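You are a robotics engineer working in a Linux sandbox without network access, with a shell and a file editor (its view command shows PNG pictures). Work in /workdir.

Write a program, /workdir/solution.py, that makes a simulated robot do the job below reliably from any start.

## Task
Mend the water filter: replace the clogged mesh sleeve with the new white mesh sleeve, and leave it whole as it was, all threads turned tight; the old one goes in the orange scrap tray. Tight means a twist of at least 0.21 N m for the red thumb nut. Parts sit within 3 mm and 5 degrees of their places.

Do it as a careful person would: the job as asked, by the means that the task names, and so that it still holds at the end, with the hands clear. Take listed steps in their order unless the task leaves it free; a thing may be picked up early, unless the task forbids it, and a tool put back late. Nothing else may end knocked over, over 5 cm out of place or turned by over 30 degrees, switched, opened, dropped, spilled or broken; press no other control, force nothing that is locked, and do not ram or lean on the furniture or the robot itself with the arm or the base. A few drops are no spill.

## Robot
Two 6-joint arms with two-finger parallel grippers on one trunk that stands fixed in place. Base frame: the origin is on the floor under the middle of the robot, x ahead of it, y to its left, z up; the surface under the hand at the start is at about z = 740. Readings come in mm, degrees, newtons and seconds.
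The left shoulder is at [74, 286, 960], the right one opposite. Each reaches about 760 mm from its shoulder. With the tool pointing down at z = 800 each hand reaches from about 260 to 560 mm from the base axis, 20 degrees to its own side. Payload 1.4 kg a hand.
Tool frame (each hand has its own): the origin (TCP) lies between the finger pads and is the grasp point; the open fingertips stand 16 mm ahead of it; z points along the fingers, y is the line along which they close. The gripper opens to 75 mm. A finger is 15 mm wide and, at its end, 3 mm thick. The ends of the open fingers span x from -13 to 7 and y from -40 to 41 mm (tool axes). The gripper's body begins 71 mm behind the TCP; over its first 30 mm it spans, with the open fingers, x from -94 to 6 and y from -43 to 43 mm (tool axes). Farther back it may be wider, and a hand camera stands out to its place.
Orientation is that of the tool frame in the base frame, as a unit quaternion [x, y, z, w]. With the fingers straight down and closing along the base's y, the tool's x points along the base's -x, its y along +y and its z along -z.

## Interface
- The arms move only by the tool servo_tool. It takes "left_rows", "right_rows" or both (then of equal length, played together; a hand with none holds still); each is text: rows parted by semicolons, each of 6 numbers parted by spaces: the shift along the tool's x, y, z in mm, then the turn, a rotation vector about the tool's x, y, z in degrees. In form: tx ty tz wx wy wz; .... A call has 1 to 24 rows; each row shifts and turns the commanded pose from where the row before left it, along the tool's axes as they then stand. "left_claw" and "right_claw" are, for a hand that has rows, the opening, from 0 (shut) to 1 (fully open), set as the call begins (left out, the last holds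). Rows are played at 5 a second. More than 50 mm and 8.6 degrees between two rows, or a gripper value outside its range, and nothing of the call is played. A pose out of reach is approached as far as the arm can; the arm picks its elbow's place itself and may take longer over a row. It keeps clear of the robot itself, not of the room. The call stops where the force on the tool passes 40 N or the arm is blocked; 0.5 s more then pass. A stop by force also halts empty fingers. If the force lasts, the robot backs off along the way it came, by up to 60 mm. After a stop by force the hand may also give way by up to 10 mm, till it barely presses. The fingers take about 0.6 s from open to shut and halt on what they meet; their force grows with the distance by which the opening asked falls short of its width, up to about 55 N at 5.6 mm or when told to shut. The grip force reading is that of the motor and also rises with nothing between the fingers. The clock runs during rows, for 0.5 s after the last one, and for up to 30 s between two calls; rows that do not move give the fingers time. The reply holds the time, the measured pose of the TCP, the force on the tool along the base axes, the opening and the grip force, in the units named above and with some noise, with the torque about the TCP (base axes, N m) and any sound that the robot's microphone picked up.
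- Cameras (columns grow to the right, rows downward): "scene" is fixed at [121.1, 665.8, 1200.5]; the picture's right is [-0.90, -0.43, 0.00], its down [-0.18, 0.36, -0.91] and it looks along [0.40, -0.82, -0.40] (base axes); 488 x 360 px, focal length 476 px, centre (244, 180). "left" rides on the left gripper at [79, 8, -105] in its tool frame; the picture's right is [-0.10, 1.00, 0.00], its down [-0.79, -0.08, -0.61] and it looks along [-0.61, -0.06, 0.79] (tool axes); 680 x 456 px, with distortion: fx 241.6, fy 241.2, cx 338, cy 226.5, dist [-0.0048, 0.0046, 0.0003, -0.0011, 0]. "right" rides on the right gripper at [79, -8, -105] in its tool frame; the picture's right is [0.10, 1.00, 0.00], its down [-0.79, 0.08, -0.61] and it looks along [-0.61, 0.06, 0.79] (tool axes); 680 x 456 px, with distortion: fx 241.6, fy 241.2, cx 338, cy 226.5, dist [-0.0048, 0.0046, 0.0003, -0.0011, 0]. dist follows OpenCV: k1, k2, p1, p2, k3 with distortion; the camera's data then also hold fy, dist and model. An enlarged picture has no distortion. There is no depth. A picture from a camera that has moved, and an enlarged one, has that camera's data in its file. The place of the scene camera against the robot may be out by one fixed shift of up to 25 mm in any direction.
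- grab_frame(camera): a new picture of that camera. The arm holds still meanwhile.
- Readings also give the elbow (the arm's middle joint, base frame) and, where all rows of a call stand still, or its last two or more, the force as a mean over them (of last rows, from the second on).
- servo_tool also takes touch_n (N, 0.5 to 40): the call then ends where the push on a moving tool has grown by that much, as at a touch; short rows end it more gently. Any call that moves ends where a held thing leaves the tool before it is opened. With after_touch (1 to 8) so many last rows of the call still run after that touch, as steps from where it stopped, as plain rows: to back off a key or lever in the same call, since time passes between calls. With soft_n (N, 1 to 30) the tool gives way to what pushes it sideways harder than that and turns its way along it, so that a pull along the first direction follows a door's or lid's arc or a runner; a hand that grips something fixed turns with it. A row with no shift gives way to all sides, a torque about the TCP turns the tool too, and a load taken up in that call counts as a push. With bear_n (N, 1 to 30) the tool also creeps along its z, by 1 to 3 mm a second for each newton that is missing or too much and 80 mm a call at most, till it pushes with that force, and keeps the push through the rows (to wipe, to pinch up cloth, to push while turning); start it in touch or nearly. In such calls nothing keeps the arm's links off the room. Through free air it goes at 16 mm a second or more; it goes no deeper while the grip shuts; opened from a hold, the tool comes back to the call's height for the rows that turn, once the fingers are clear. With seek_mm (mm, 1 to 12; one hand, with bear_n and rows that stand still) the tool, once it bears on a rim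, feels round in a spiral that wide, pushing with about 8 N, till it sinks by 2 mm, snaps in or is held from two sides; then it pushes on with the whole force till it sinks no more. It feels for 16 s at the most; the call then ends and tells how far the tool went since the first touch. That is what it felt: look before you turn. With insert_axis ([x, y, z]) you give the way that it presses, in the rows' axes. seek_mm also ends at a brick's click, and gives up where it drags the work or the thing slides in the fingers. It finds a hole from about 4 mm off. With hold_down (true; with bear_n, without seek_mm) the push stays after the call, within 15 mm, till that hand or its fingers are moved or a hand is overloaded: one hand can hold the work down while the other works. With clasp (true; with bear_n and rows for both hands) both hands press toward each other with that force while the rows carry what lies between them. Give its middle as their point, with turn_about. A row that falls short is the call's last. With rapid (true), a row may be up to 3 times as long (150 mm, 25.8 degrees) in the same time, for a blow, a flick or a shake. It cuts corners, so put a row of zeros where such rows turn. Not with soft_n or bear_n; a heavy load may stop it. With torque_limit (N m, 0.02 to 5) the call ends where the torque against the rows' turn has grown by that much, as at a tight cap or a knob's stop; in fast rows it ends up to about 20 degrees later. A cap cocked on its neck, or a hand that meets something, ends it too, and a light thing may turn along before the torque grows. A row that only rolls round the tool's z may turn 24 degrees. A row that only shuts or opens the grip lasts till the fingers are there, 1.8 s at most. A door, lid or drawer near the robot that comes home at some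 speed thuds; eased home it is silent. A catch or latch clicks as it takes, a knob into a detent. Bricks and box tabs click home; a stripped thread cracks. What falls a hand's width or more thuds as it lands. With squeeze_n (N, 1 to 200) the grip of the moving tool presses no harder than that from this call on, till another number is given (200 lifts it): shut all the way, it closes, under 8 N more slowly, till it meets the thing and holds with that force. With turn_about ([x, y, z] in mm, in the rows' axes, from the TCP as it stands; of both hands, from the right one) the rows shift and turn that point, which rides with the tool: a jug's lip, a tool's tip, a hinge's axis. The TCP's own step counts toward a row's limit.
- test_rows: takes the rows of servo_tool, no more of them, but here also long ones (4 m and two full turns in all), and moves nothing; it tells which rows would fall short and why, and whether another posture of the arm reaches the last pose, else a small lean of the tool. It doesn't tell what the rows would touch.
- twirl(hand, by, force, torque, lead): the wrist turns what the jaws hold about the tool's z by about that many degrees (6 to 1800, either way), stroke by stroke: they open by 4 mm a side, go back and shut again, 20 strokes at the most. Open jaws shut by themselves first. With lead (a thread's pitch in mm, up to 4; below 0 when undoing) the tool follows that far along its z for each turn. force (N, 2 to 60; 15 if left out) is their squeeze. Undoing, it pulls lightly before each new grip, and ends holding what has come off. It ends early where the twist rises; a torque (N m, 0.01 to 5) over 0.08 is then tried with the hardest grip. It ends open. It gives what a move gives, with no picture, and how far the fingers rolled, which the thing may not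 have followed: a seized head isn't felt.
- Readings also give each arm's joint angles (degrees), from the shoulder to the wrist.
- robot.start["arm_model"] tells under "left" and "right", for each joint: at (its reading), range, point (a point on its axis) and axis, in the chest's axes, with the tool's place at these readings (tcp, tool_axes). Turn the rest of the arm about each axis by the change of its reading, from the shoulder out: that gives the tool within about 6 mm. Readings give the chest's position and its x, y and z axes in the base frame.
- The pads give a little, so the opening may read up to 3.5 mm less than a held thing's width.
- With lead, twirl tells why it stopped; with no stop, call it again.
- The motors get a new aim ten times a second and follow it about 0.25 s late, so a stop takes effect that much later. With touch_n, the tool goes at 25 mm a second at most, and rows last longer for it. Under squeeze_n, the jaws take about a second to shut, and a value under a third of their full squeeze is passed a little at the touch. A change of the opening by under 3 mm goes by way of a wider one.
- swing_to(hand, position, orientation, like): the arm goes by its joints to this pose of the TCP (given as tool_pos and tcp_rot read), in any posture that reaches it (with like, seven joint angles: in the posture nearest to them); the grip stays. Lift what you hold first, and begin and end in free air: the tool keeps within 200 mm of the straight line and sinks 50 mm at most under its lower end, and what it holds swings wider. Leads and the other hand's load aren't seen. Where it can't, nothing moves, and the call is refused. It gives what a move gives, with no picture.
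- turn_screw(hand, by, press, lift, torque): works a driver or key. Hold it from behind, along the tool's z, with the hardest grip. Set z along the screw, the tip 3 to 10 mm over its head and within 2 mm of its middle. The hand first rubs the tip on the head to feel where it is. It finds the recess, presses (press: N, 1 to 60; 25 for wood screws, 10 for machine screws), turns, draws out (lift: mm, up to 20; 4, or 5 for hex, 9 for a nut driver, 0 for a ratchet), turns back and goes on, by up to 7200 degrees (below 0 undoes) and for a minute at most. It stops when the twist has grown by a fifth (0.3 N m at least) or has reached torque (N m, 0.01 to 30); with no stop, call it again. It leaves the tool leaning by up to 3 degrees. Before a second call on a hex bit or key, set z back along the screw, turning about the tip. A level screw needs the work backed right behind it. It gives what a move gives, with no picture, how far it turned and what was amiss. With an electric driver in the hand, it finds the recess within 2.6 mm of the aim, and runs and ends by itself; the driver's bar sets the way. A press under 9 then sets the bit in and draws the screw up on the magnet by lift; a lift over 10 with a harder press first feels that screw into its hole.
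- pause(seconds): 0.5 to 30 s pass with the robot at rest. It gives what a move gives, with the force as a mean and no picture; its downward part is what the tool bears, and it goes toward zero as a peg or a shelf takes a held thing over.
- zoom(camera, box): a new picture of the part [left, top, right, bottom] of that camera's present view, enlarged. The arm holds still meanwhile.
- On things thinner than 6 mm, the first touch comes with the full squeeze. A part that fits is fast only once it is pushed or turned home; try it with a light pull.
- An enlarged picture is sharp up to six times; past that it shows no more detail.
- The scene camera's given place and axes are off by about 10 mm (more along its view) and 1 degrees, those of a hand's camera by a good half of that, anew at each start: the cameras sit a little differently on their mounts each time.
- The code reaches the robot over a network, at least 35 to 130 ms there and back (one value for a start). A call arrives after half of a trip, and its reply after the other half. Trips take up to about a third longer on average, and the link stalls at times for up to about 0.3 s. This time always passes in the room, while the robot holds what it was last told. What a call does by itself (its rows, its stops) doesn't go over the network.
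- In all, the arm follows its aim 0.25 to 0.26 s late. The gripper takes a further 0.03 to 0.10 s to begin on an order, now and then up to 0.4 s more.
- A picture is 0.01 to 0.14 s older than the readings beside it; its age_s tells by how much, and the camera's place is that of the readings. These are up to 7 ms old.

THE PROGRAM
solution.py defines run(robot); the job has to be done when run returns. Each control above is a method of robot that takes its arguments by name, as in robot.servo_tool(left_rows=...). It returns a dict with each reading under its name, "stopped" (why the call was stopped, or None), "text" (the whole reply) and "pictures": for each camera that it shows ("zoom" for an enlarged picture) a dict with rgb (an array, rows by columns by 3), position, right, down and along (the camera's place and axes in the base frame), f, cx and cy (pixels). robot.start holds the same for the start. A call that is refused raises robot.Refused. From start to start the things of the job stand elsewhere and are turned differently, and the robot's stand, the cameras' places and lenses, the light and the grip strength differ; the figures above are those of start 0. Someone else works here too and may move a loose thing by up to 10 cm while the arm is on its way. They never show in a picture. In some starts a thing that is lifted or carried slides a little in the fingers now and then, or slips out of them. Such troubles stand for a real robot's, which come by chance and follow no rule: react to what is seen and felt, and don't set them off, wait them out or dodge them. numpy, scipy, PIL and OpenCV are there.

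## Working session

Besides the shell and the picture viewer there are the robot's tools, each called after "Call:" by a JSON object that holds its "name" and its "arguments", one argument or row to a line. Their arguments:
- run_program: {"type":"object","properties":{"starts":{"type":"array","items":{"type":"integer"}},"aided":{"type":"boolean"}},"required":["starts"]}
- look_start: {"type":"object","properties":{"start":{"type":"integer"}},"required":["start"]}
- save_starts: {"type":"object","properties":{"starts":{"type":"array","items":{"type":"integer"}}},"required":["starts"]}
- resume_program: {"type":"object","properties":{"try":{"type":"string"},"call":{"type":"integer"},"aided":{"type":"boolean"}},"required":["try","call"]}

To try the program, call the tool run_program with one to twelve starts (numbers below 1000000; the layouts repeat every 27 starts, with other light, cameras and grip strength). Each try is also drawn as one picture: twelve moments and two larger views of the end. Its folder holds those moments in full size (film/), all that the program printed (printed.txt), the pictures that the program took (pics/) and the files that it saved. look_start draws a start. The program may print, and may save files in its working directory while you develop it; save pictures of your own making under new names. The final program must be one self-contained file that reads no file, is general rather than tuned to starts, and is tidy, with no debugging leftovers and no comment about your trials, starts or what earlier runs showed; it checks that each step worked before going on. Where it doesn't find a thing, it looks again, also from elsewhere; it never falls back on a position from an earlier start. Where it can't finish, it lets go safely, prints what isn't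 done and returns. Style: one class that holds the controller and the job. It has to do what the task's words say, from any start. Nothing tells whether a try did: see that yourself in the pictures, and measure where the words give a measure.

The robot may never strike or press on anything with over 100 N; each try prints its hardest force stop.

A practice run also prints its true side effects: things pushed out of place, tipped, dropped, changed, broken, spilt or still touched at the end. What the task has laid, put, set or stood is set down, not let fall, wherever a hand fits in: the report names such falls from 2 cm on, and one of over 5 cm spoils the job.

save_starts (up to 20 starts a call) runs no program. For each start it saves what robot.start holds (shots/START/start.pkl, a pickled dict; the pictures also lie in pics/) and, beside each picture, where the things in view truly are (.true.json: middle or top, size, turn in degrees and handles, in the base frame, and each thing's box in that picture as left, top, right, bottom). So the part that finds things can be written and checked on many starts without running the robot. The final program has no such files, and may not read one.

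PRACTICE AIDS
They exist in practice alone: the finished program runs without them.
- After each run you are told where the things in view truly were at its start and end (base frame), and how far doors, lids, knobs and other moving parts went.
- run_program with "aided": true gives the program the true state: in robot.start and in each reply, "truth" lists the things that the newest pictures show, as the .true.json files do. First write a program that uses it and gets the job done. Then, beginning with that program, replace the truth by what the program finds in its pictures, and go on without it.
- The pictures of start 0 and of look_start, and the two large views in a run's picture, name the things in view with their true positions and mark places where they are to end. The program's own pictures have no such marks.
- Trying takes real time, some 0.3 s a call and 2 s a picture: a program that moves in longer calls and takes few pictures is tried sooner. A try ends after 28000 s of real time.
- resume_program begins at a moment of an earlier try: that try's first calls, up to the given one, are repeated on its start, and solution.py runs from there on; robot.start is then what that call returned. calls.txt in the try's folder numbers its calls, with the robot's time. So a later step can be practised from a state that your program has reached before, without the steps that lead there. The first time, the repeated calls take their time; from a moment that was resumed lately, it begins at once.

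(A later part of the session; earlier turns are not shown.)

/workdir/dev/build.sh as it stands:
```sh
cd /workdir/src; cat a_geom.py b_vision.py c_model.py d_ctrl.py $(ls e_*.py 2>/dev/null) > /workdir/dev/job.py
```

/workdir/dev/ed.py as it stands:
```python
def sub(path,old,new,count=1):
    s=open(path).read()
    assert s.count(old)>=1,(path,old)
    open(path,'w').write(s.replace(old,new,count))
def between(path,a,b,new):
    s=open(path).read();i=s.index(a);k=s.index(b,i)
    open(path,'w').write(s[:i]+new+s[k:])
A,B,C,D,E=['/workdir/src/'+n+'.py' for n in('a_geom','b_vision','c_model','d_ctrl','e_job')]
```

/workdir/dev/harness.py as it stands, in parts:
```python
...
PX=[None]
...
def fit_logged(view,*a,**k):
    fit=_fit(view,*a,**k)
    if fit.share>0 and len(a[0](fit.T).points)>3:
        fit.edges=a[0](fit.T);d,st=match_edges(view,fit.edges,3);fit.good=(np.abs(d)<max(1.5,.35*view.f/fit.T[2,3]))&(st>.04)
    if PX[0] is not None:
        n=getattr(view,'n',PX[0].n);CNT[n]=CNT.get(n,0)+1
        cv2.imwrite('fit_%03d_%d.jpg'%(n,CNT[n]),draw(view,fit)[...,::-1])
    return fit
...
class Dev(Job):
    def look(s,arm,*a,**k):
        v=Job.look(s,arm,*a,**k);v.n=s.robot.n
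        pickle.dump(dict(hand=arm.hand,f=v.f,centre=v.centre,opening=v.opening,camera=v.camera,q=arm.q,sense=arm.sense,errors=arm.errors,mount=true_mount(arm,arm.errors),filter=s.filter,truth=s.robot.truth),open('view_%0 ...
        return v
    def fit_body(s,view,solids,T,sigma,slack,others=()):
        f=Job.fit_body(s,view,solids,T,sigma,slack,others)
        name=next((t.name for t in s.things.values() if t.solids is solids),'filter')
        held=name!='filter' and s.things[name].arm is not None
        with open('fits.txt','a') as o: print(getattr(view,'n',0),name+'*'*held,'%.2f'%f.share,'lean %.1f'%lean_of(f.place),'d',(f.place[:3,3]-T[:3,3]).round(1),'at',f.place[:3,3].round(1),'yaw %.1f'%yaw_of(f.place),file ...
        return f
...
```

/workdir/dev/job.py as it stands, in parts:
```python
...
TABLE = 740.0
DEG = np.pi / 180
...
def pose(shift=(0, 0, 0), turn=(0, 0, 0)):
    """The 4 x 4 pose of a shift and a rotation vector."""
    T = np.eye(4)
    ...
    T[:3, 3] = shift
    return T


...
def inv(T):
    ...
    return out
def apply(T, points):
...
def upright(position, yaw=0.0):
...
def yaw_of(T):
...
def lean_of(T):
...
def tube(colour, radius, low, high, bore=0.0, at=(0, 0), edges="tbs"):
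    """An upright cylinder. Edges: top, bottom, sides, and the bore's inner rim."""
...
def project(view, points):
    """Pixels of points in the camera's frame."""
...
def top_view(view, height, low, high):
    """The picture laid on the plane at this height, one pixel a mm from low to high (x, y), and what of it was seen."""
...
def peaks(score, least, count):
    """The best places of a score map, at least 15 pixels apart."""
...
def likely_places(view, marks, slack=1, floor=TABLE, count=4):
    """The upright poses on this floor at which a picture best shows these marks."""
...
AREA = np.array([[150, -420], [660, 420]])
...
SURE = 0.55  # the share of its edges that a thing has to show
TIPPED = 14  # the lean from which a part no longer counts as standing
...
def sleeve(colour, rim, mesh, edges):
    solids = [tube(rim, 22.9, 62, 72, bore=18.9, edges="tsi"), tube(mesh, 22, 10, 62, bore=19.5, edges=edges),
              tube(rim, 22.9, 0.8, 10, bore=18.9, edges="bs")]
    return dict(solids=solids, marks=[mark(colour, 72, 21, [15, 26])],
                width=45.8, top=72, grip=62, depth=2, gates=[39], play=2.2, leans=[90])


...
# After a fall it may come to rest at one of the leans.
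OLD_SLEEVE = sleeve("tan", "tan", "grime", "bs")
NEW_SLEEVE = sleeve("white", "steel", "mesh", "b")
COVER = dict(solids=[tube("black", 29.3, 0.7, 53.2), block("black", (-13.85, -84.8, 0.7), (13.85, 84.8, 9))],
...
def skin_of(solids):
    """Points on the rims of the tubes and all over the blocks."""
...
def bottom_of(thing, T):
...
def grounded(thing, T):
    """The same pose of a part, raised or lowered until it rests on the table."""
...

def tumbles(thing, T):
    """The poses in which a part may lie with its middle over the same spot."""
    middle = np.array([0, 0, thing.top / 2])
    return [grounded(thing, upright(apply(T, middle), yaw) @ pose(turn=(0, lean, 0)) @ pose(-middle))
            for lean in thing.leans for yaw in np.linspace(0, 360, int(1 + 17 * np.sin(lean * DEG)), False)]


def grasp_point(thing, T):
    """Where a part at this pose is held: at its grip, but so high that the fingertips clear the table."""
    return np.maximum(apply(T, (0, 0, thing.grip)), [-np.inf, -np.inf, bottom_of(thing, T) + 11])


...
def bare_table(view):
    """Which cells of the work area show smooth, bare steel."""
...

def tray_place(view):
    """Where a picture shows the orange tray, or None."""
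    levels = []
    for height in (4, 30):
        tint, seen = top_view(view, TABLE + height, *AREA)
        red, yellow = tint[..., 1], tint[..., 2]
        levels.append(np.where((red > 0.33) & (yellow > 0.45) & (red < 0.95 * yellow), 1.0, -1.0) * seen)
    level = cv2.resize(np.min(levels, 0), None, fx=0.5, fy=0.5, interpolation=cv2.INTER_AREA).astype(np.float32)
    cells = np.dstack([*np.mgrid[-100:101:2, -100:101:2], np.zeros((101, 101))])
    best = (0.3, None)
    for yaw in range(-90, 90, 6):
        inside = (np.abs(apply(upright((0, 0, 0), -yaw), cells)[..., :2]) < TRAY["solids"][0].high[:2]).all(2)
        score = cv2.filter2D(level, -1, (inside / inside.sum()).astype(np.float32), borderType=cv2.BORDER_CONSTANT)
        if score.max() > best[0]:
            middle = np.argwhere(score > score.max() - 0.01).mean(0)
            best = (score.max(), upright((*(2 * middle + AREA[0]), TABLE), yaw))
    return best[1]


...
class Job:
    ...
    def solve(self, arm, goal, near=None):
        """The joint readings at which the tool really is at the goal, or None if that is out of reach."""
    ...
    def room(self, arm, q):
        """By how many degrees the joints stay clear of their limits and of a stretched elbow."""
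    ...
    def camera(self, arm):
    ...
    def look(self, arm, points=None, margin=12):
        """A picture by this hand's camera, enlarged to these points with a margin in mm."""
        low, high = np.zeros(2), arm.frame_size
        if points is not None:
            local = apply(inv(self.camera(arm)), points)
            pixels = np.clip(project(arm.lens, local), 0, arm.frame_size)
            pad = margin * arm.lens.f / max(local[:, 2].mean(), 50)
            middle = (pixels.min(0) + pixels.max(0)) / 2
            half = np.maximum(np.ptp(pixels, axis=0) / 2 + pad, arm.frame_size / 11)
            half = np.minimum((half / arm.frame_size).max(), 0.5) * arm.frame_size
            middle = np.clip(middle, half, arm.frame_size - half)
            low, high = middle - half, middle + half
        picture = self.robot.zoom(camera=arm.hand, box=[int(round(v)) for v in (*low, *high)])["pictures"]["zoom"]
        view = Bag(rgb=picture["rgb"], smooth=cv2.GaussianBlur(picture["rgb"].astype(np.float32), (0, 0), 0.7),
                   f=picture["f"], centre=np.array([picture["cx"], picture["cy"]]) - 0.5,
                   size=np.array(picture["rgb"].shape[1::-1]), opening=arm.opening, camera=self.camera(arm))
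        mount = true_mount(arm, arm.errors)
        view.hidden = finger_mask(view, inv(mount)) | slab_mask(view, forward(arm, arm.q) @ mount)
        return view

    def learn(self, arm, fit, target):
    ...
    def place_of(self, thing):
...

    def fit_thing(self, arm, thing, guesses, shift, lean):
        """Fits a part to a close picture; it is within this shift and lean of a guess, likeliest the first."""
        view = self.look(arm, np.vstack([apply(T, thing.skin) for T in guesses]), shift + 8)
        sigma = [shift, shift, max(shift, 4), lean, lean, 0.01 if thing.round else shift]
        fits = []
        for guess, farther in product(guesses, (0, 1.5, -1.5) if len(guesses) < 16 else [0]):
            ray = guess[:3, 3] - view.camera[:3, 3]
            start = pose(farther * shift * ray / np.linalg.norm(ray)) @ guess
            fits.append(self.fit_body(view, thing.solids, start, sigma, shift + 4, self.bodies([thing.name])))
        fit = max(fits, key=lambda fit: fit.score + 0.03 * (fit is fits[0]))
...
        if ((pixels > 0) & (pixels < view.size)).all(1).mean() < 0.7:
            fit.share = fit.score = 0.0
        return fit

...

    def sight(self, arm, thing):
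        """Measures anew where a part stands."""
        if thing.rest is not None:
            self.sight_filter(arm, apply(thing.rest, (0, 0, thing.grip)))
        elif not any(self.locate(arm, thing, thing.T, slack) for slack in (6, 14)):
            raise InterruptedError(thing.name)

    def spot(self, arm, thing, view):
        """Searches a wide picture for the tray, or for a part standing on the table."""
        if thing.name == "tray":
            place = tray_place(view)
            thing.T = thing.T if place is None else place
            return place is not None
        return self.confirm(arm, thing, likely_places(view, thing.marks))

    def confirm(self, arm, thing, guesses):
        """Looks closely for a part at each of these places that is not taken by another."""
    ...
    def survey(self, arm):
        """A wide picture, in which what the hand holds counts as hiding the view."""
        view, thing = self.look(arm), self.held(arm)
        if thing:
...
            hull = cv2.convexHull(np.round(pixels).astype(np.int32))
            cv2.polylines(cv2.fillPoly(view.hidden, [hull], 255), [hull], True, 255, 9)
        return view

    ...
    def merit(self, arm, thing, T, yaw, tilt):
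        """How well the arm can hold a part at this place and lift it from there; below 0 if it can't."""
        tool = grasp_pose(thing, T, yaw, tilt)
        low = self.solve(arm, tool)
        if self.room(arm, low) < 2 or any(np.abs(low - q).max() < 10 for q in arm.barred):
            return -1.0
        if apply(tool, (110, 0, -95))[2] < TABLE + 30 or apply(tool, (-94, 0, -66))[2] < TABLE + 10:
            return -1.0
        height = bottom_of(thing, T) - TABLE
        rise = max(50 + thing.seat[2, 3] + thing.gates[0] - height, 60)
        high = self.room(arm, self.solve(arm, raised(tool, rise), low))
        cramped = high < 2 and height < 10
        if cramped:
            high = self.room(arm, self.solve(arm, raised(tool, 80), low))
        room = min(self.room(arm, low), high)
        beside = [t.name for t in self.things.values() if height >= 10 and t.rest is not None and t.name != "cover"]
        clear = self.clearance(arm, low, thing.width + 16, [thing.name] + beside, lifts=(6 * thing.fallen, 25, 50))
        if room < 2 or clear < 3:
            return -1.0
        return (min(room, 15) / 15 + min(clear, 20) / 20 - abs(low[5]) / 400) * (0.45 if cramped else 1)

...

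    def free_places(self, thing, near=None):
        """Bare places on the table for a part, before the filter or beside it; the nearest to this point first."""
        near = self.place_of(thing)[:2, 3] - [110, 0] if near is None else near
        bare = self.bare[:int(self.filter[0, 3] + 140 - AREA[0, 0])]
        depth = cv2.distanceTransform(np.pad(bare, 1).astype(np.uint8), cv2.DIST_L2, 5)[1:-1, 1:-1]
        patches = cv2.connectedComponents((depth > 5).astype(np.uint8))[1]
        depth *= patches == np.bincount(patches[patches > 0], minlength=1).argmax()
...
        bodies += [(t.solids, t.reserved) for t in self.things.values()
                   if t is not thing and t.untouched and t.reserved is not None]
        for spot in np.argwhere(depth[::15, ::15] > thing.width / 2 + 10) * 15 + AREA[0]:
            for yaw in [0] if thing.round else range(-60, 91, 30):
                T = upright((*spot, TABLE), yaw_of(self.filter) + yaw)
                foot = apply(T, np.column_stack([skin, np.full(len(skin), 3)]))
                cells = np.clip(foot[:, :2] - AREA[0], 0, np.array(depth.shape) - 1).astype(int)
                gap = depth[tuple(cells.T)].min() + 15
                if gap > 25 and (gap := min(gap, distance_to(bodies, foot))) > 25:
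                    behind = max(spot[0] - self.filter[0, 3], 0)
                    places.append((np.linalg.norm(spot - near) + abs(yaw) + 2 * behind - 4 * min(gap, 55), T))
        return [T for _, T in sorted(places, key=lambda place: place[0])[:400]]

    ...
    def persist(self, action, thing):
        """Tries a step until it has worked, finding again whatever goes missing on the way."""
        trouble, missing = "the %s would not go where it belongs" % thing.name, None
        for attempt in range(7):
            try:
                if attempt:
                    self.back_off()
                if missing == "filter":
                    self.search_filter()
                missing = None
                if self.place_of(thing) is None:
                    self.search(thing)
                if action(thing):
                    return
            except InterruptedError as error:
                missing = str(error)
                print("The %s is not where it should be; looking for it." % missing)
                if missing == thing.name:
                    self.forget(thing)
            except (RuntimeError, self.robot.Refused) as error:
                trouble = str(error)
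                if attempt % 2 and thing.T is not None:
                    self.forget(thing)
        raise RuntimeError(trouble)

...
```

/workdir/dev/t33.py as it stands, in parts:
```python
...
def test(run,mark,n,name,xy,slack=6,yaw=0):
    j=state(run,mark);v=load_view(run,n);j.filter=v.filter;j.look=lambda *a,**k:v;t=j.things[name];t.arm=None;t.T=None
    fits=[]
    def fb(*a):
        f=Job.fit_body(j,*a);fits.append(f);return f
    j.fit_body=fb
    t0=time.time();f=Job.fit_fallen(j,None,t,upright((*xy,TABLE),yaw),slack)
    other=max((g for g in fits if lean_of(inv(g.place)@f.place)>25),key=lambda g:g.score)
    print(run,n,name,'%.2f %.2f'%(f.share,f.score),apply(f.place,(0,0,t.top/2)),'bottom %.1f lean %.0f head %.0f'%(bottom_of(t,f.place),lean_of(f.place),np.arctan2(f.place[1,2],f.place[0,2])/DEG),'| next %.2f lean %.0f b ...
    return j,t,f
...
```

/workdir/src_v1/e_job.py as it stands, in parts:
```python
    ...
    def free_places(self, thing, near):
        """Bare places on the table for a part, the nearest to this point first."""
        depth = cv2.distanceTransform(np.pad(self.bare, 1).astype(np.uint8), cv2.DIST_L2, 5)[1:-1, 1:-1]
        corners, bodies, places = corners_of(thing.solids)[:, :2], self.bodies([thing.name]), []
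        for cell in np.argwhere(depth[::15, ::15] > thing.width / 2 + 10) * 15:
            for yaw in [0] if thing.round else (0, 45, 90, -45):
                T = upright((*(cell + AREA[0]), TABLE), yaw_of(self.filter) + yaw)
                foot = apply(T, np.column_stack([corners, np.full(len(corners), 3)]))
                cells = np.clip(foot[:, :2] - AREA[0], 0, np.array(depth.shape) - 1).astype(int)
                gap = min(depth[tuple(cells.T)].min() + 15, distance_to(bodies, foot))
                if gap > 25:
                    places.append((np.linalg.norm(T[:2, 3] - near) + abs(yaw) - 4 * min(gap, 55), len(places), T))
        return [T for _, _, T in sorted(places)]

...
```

View /workdir/dev/m.png

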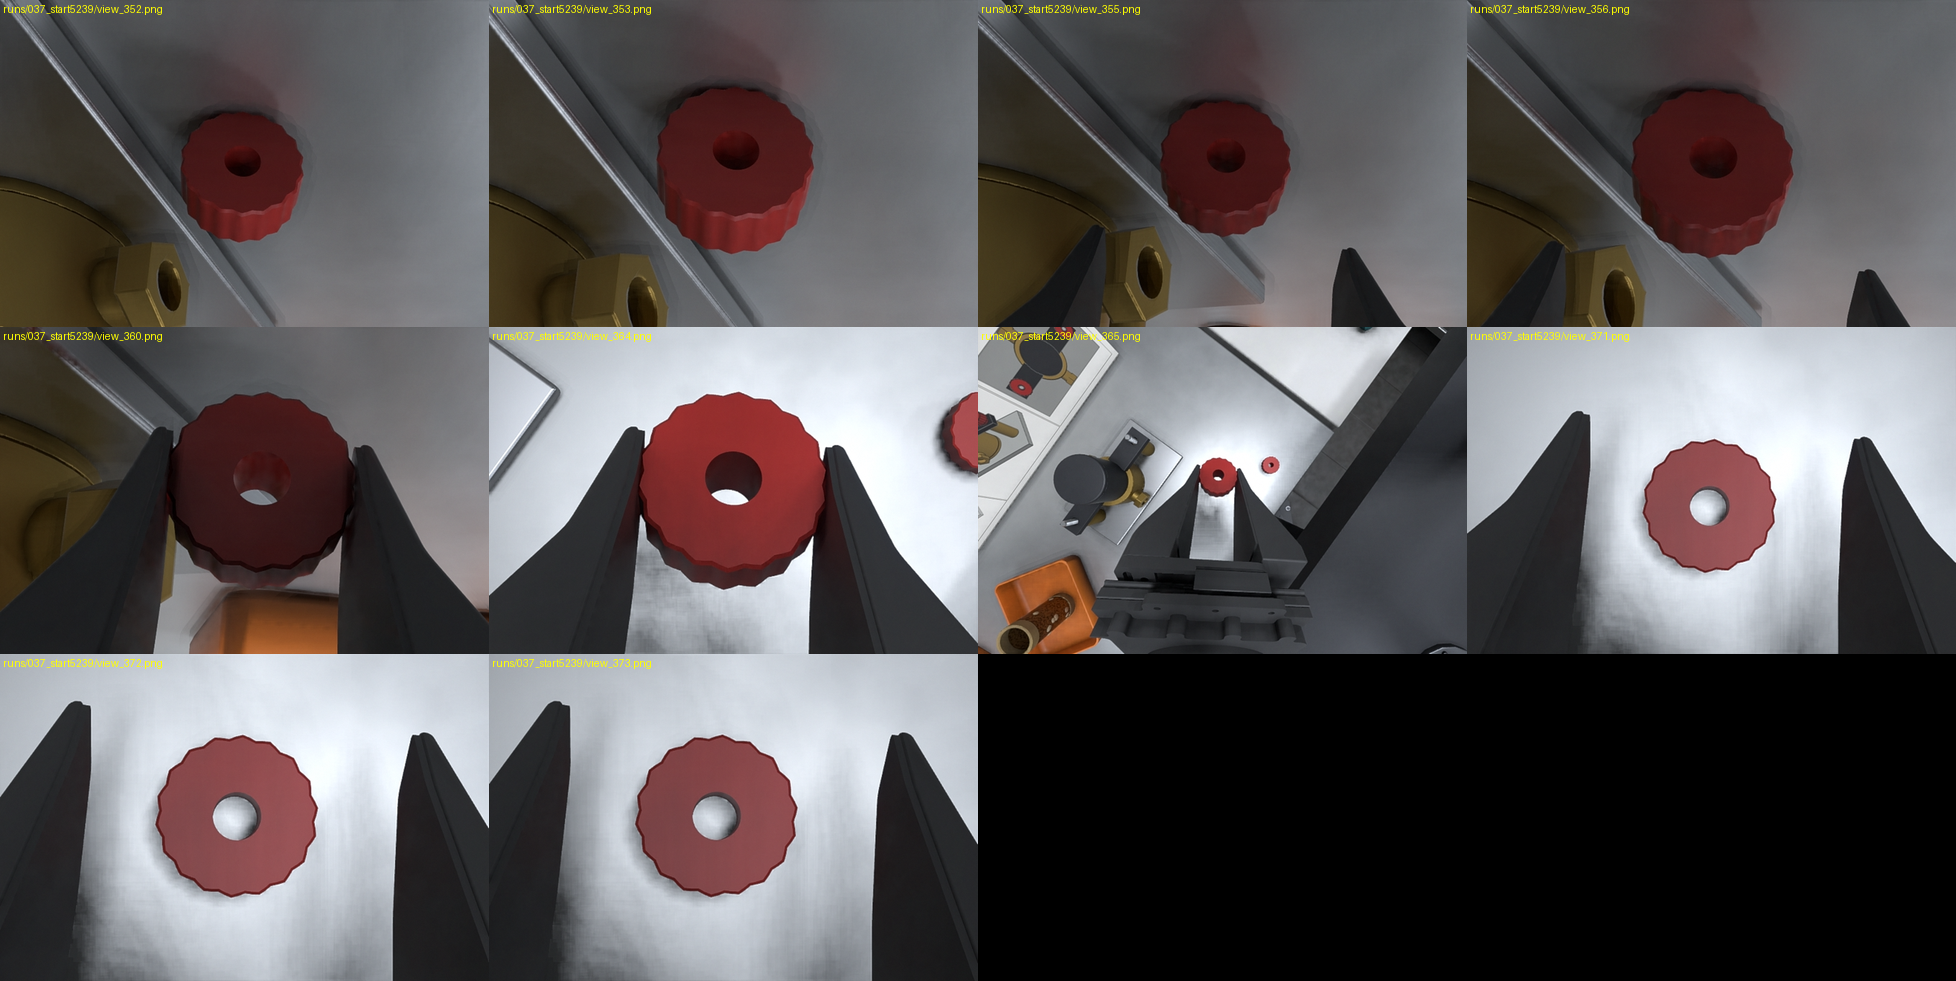

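```bash
cd /workdir; export OMP_NUM_THREADS=1; PYTHONPATH=dev python3 - <<'EOF'
from ed import *
between(E,"    def fit_thing(","    def sight(self, arm, thing):",'''    def fit_thing(self, arm, thing, guesses, shift, leans):
        """Fits a part to a close picture; it is within this shift and lean of a guess, likeliest the first."""
        view, fits = self.look(arm, np.vstack([apply(T, thing.skin) for T in guesses]), shift + 8), []
        for guess, lean in zip(guesses, np.broadcast_to(leans, len(guesses))):
            sigma = [shift, shift, max(shift, 4), lean, lean, 0.01 if thing.round else shift]
            ray = guess[:3, 3] - view.camera[:3, 3]
            for farther in (0, 1.5, -1.5) if len(guesses) < 16 else [0]:
                start = pose(farther * shift * ray / np.linalg.norm(ray)) @ guess
                fits.append(self.fit_body(view, thing.solids, start, sigma, shift + 4, self.bodies([thing.name])))
        fit = max(fits, key=lambda fit: fit.score + 0.03 * (fit is fits[0]))
        pixels = project(view, apply(fit.T, thing.skin))
        if ((pixels > 0) & (pixels < view.size)).all(1).mean() < 0.7:
            fit.share = fit.score = 0.0
        return fit

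    def fit_resting(self, arm, thing, guess, floor, shift, turns):
        """Fits a part that stands near the guess, turned by one of the turns, or that lies there after a fall."""
        middle = apply(guess, (0, 0, thing.top / 2))
        standing = [upright((*middle[:2], floor), yaw_of(guess) + turn) for turn in turns]
        lying = [guess] + tumbles(thing, middle) if thing.fallen else []
        return self.fit_thing(arm, thing, standing + lying, shift, [0.7] * len(standing) + [10] * len(lying))

    def locate(self, arm, thing, guess, slack=6):
        """Measures a part that is on the table near the guess; tells whether it is there."""
        fit = self.fit_resting(arm, thing, guess, bottom_of(thing, guess), slack + 6 * thing.fallen, [0])
        if fit.share > 0.25 and (fit.share < 0.85 or thing.fallen):
            fit = self.fit_resting(arm, thing, fit.place, TABLE, 4, range(0, 1 if thing.round else 180, 12))
        T, tipped = fit.place, lean_of(fit.place) > TIPPED
        found = fit.share > SURE and fit.score > 1.3 * tipped and -14 < bottom_of(thing, T) - TABLE < 16
        if found:
            thing.T = T if tipped else upright(apply(T, (0, 0, thing.grip)) - [0, 0, thing.grip], yaw_of(T))
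        return found

''')
between(D,"def tumbles(","def grasp_point(",'''def tumbles(thing, spot):
    """The poses in which a part may lie on the table with its middle over this spot."""
    return [grounded(thing, upright(spot, yaw) @ pose(turn=(0, lean, 0)) @ pose((0, 0, -thing.top / 2)))
            for lean in thing.leans for yaw in np.linspace(0, 360, int(1 + 17 * np.sin(lean * DEG)), False)]


''')
sub(D,'''def tray_place(view):''','''def hide(view, points):
    """Counts the part of a picture that these points span as hidden."""
    pixels = np.clip(project(view, apply(inv(view.camera), points)), -1e4, 1e4)
    hull = cv2.convexHull(np.round(pixels).astype(np.int32))
    cv2.polylines(cv2.fillPoly(view.hidden, [hull], 255), [hull], True, 255, 9)


def tray_place(view):''')
between(E,'''            pixels = project(view, apply(inv(view.camera) @ self.place_of(thing), thing.skin))''','''        return view
''','''            hide(view, apply(self.place_of(thing), thing.skin))
''')
sub(E,'''        """Searches a wide picture for the tray, or for a part standing on the table."""''','''        """Searches a wide picture for the tray, or for a part on the table."""''')
sub(E,'''        return self.confirm(arm, thing, likely_places(view, thing.marks))
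''','''        guesses = likely_places(view, thing.marks)
        if thing.fallen:
            guesses += self.strange_places(view, thing)
            guesses.sort(key=lambda T: np.linalg.norm(T[:2, 3] - thing.last_seen))
        return self.confirm(arm, thing, guesses)

    def strange_places(self, view, thing):
        """Where a picture shows something unknown, of about this part's size, on table that was bare."""
        for solids, T in self.bodies([thing.name]):
            hide(view, apply(T, skin_of(solids)))
        strange = (self.table_depth() > 0) & top_view(view, TABLE, *AREA)[1] & ~bare_table(view)
        cells = peaks(cv2.GaussianBlur(strange.astype(np.float32), (0, 0), thing.width / 2.5), 0.2, 4)
        eye = view.camera[:3, 3]
        nearer = 1 - thing.width / 2 / (eye[2] - TABLE)
        return [upright((*(eye[:2] + nearer * (cell + AREA[0] - eye[:2])), TABLE)) for cell in cells]
''')
sub(E,'''        low = self.solve(arm, tool)
        if self.room(arm, low) < 2 or any(np.abs(low - q).max() < 10 for q in arm.barred):
            return -1.0
        if apply(tool, (110, 0, -95))[2] < TABLE + 30 or apply(tool, (-94, 0, -66))[2] < TABLE + 10:
            return -1.0
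''','''        if apply(tool, (110, 0, -95))[2] < TABLE + 30 or apply(tool, (-94, 0, -66))[2] < TABLE + 10:
            return -1.0
        low = self.solve(arm, tool)
        if self.room(arm, low) < 2 or any(np.abs(low - q).max() < 10 for q in arm.barred):
            return -1.0
''')
sub(E,'''        bare = self.bare[:int(self.filter[0, 3] + 140 - AREA[0, 0])]
        depth = cv2.distanceTransform(np.pad(bare, 1).astype(np.uint8), cv2.DIST_L2, 5)[1:-1, 1:-1]
        patches = cv2.connectedComponents((depth > 5).astype(np.uint8))[1]
        depth *= patches == np.bincount(patches[patches > 0], minlength=1).argmax()
        skin, bodies, places = thing.skin[:, :2], self.bodies([thing.name]), []
''','''        depth, bodies, places = self.table_depth(), self.bodies([thing.name]), []
''')
sub(E,"foot = apply(T, np.column_stack([skin, np.full(len(skin), 3)]))","foot = apply(T, thing.skin * [1, 1, 0] + [0, 0, 3])")
sub(E,'''    def free_places(self, thing, near=None):''','''    def table_depth(self):
        """How far each cell of the work area lies inside the bare table before the filter and beside it."""
        bare = self.bare.copy()
        bare[int(self.filter[0, 3] + 140 - AREA[0, 0]):] = False
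        depth = cv2.distanceTransform(np.pad(bare, 1).astype(np.uint8), cv2.DIST_L2, 5)[1:-1, 1:-1]
        patches = cv2.connectedComponents((depth > 5).astype(np.uint8))[1]
        return depth * (patches == np.bincount(patches[patches > 0], minlength=1).argmax())

    def free_places(self, thing, near=None):''')
sub(E,'"""Bare places on the table for a part, before the filter or beside it; the nearest to this point first."""','"""Bare places on the table for a part, the nearest to this point first."""')
sub(E,'''                trouble = str(error)
                if attempt % 2''','''                trouble = str(error)
                if attempt > 1 and self.place_of(thing) is None:
                    break
                if attempt % 2''')
sub(C,'''tube(mesh, 22, 10, 62, bore=19.5, edges=edges)''','''tube(mesh, 22, 10, 62, bore=19.5, edges=edges)''')
sub(C,'''sleeve("tan", "tan", "grime", "bs")''','''sleeve("tan", "tan", "grime", "tbs")''')
sub(C,'''sleeve("white", "steel", "mesh", "b")''','''sleeve("white", "steel", "mesh", "tb")''')
sub('dev/harness.py',"    if PX[0] is not None:","    if PX[0] is not None and fit.score>1.1 and CNT.get(getattr(view,'n',0),0)<4:")
EOF
bash dev/build.sh; awk 'length>120' src/*.py; ls runs/*/drop_*.png | wc -l; python3 dev/mont.py dev/m.png 8 0.36 $(ls runs/*/drop_*.png | head -64); cd dev; sed -i 's/t0=time.time();f=Job.fit_fallen(j,None,t,upright((\*xy,TABLE),yaw),slack)/t0=time.time();t.fallen=True;f=j.fit_resting(None,t,upright((*xy,TABLE),yaw),TABLE,slack+6,[0]);f=j.fit_resting(None,t,f.place,TABLE,4,[0])/' t33.py; python3 t33.py > /tmp/t33.txt 2>&1; cat /tmp/t33.txt; cd ..; python3 dev/mont.py dev/m.png 8 0.36 $(ls runs/*/drop_*.png | head -64)
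```

```text
5
035_start5239 151 left nut 0.95 1.82 [380.16 -34.17 749.49] bottom 736.1 lean 55 head 179 | next 1.64 lean 33 bottom 745.5 4.9s
(np.float64(1.169591206634421), 'right', np.float64(27.75), [np.float64(358.8989702486183)])
035_start5239 335 left nut 0.89 1.68 [380.81 -32.74 752.71] bottom 739.5 lean 54 head 177 | next 1.43 lean 39 bottom 738.0 8.0s
(np.float64(1.0992776479181732), 'left', np.float64(27.75), [np.float64(356.64758514679727)])
036_start5243 100 right nut 0.93 1.79 [ 341.5  -123.73  740.99] bottom 732.1 lean 1 head -23 | next 1.75 lean 179 bottom 738.2 5.2s
(np.float64(0.2823567077360339), 'right', np.float64(0.0), [np.float64(156.833071608413)]) 0.0736541748046875
036_start5243 391 right nut 0.93 1.77 [ 343.39 -122.73  748.38] bottom 739.7 lean 179 head 167 | next 1.51 lean 0 bottom 733.2 7.8s
(np.float64(-4.955704298281402), 'left', np.float64(-37.0), [np.float64(187.18660294508126)]) 1.3382892608642578
036_start5245 94 right nut 0.90 1.59 [ 267.23 -137.85  748.59] bottom 739.9 lean 0 head -66 | next 1.44 lean 179 bottom 744.4 4.4s
```

View /workdir/dev/m.png

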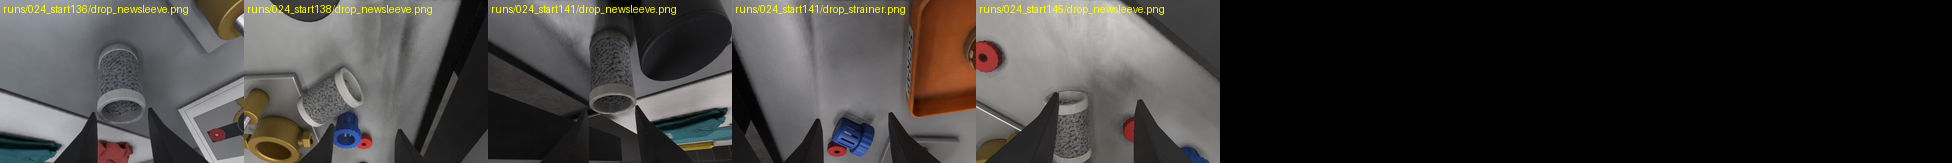

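```bash
cd /workdir; ls; ls dev | head -100; wc -l src/*.py; awk 'length>120' src/*.py | head; ls runs | tail -8
```

```text
dev
pics
runs
shots
solution.py
src
src_v1
src_v2
src_v3
src_v4
src_v5
src_v6
src_v7
src_v8
src_v9
start0
__pycache__
ana.py
ba.py
build.sh
cal1.pkl
cal1.py
cal2.py
cal3.py
d0.txt
d1.py
d1.txt
d2.py
d2.txt
d3.py
dims.py
dry.py
ed.py
end0.png
end1.png
endm.py
eng.py
fing.py
fit1.py
fric.py
good_023.py
good_034.py
harness.py
job.py
job_old.py
kin.py
lay.py
lg.py
lg2.py
lib0.py
m.png
m2.png
m_scene0.png
m_scene1.png
mont.py
ov.py
probe2.pkl
scan.py
sol_dev.py
sol_drop.py
sur.py
t1.py
t10.py
t11.py
t12.py
t13.py
t14.py
t15.py
t16.py
t17.py
t18.py
t2.py
t20.py
t21.py
t22.py
t23.py
t24.py
t25.py
t26.py
t27.py
t28.py
t29.py
t3.py
t30.py
t31.py
t32.py
t33.py
t34.py
t4.py
t5.py
t6.py
t7.py
t8.py
t9.py
zm.py
zm2.py
zm3.py
  127 src/a_geom.py
  286 src/b_vision.py
   86 src/c_model.py
  358 src/d_ctrl.py
  895 src/e_job.py
 1752 total
036_start5249
036_start5250
036_start5251
036_start5252
036_start5253
036_start5254
037_start5239
038_start5243
```

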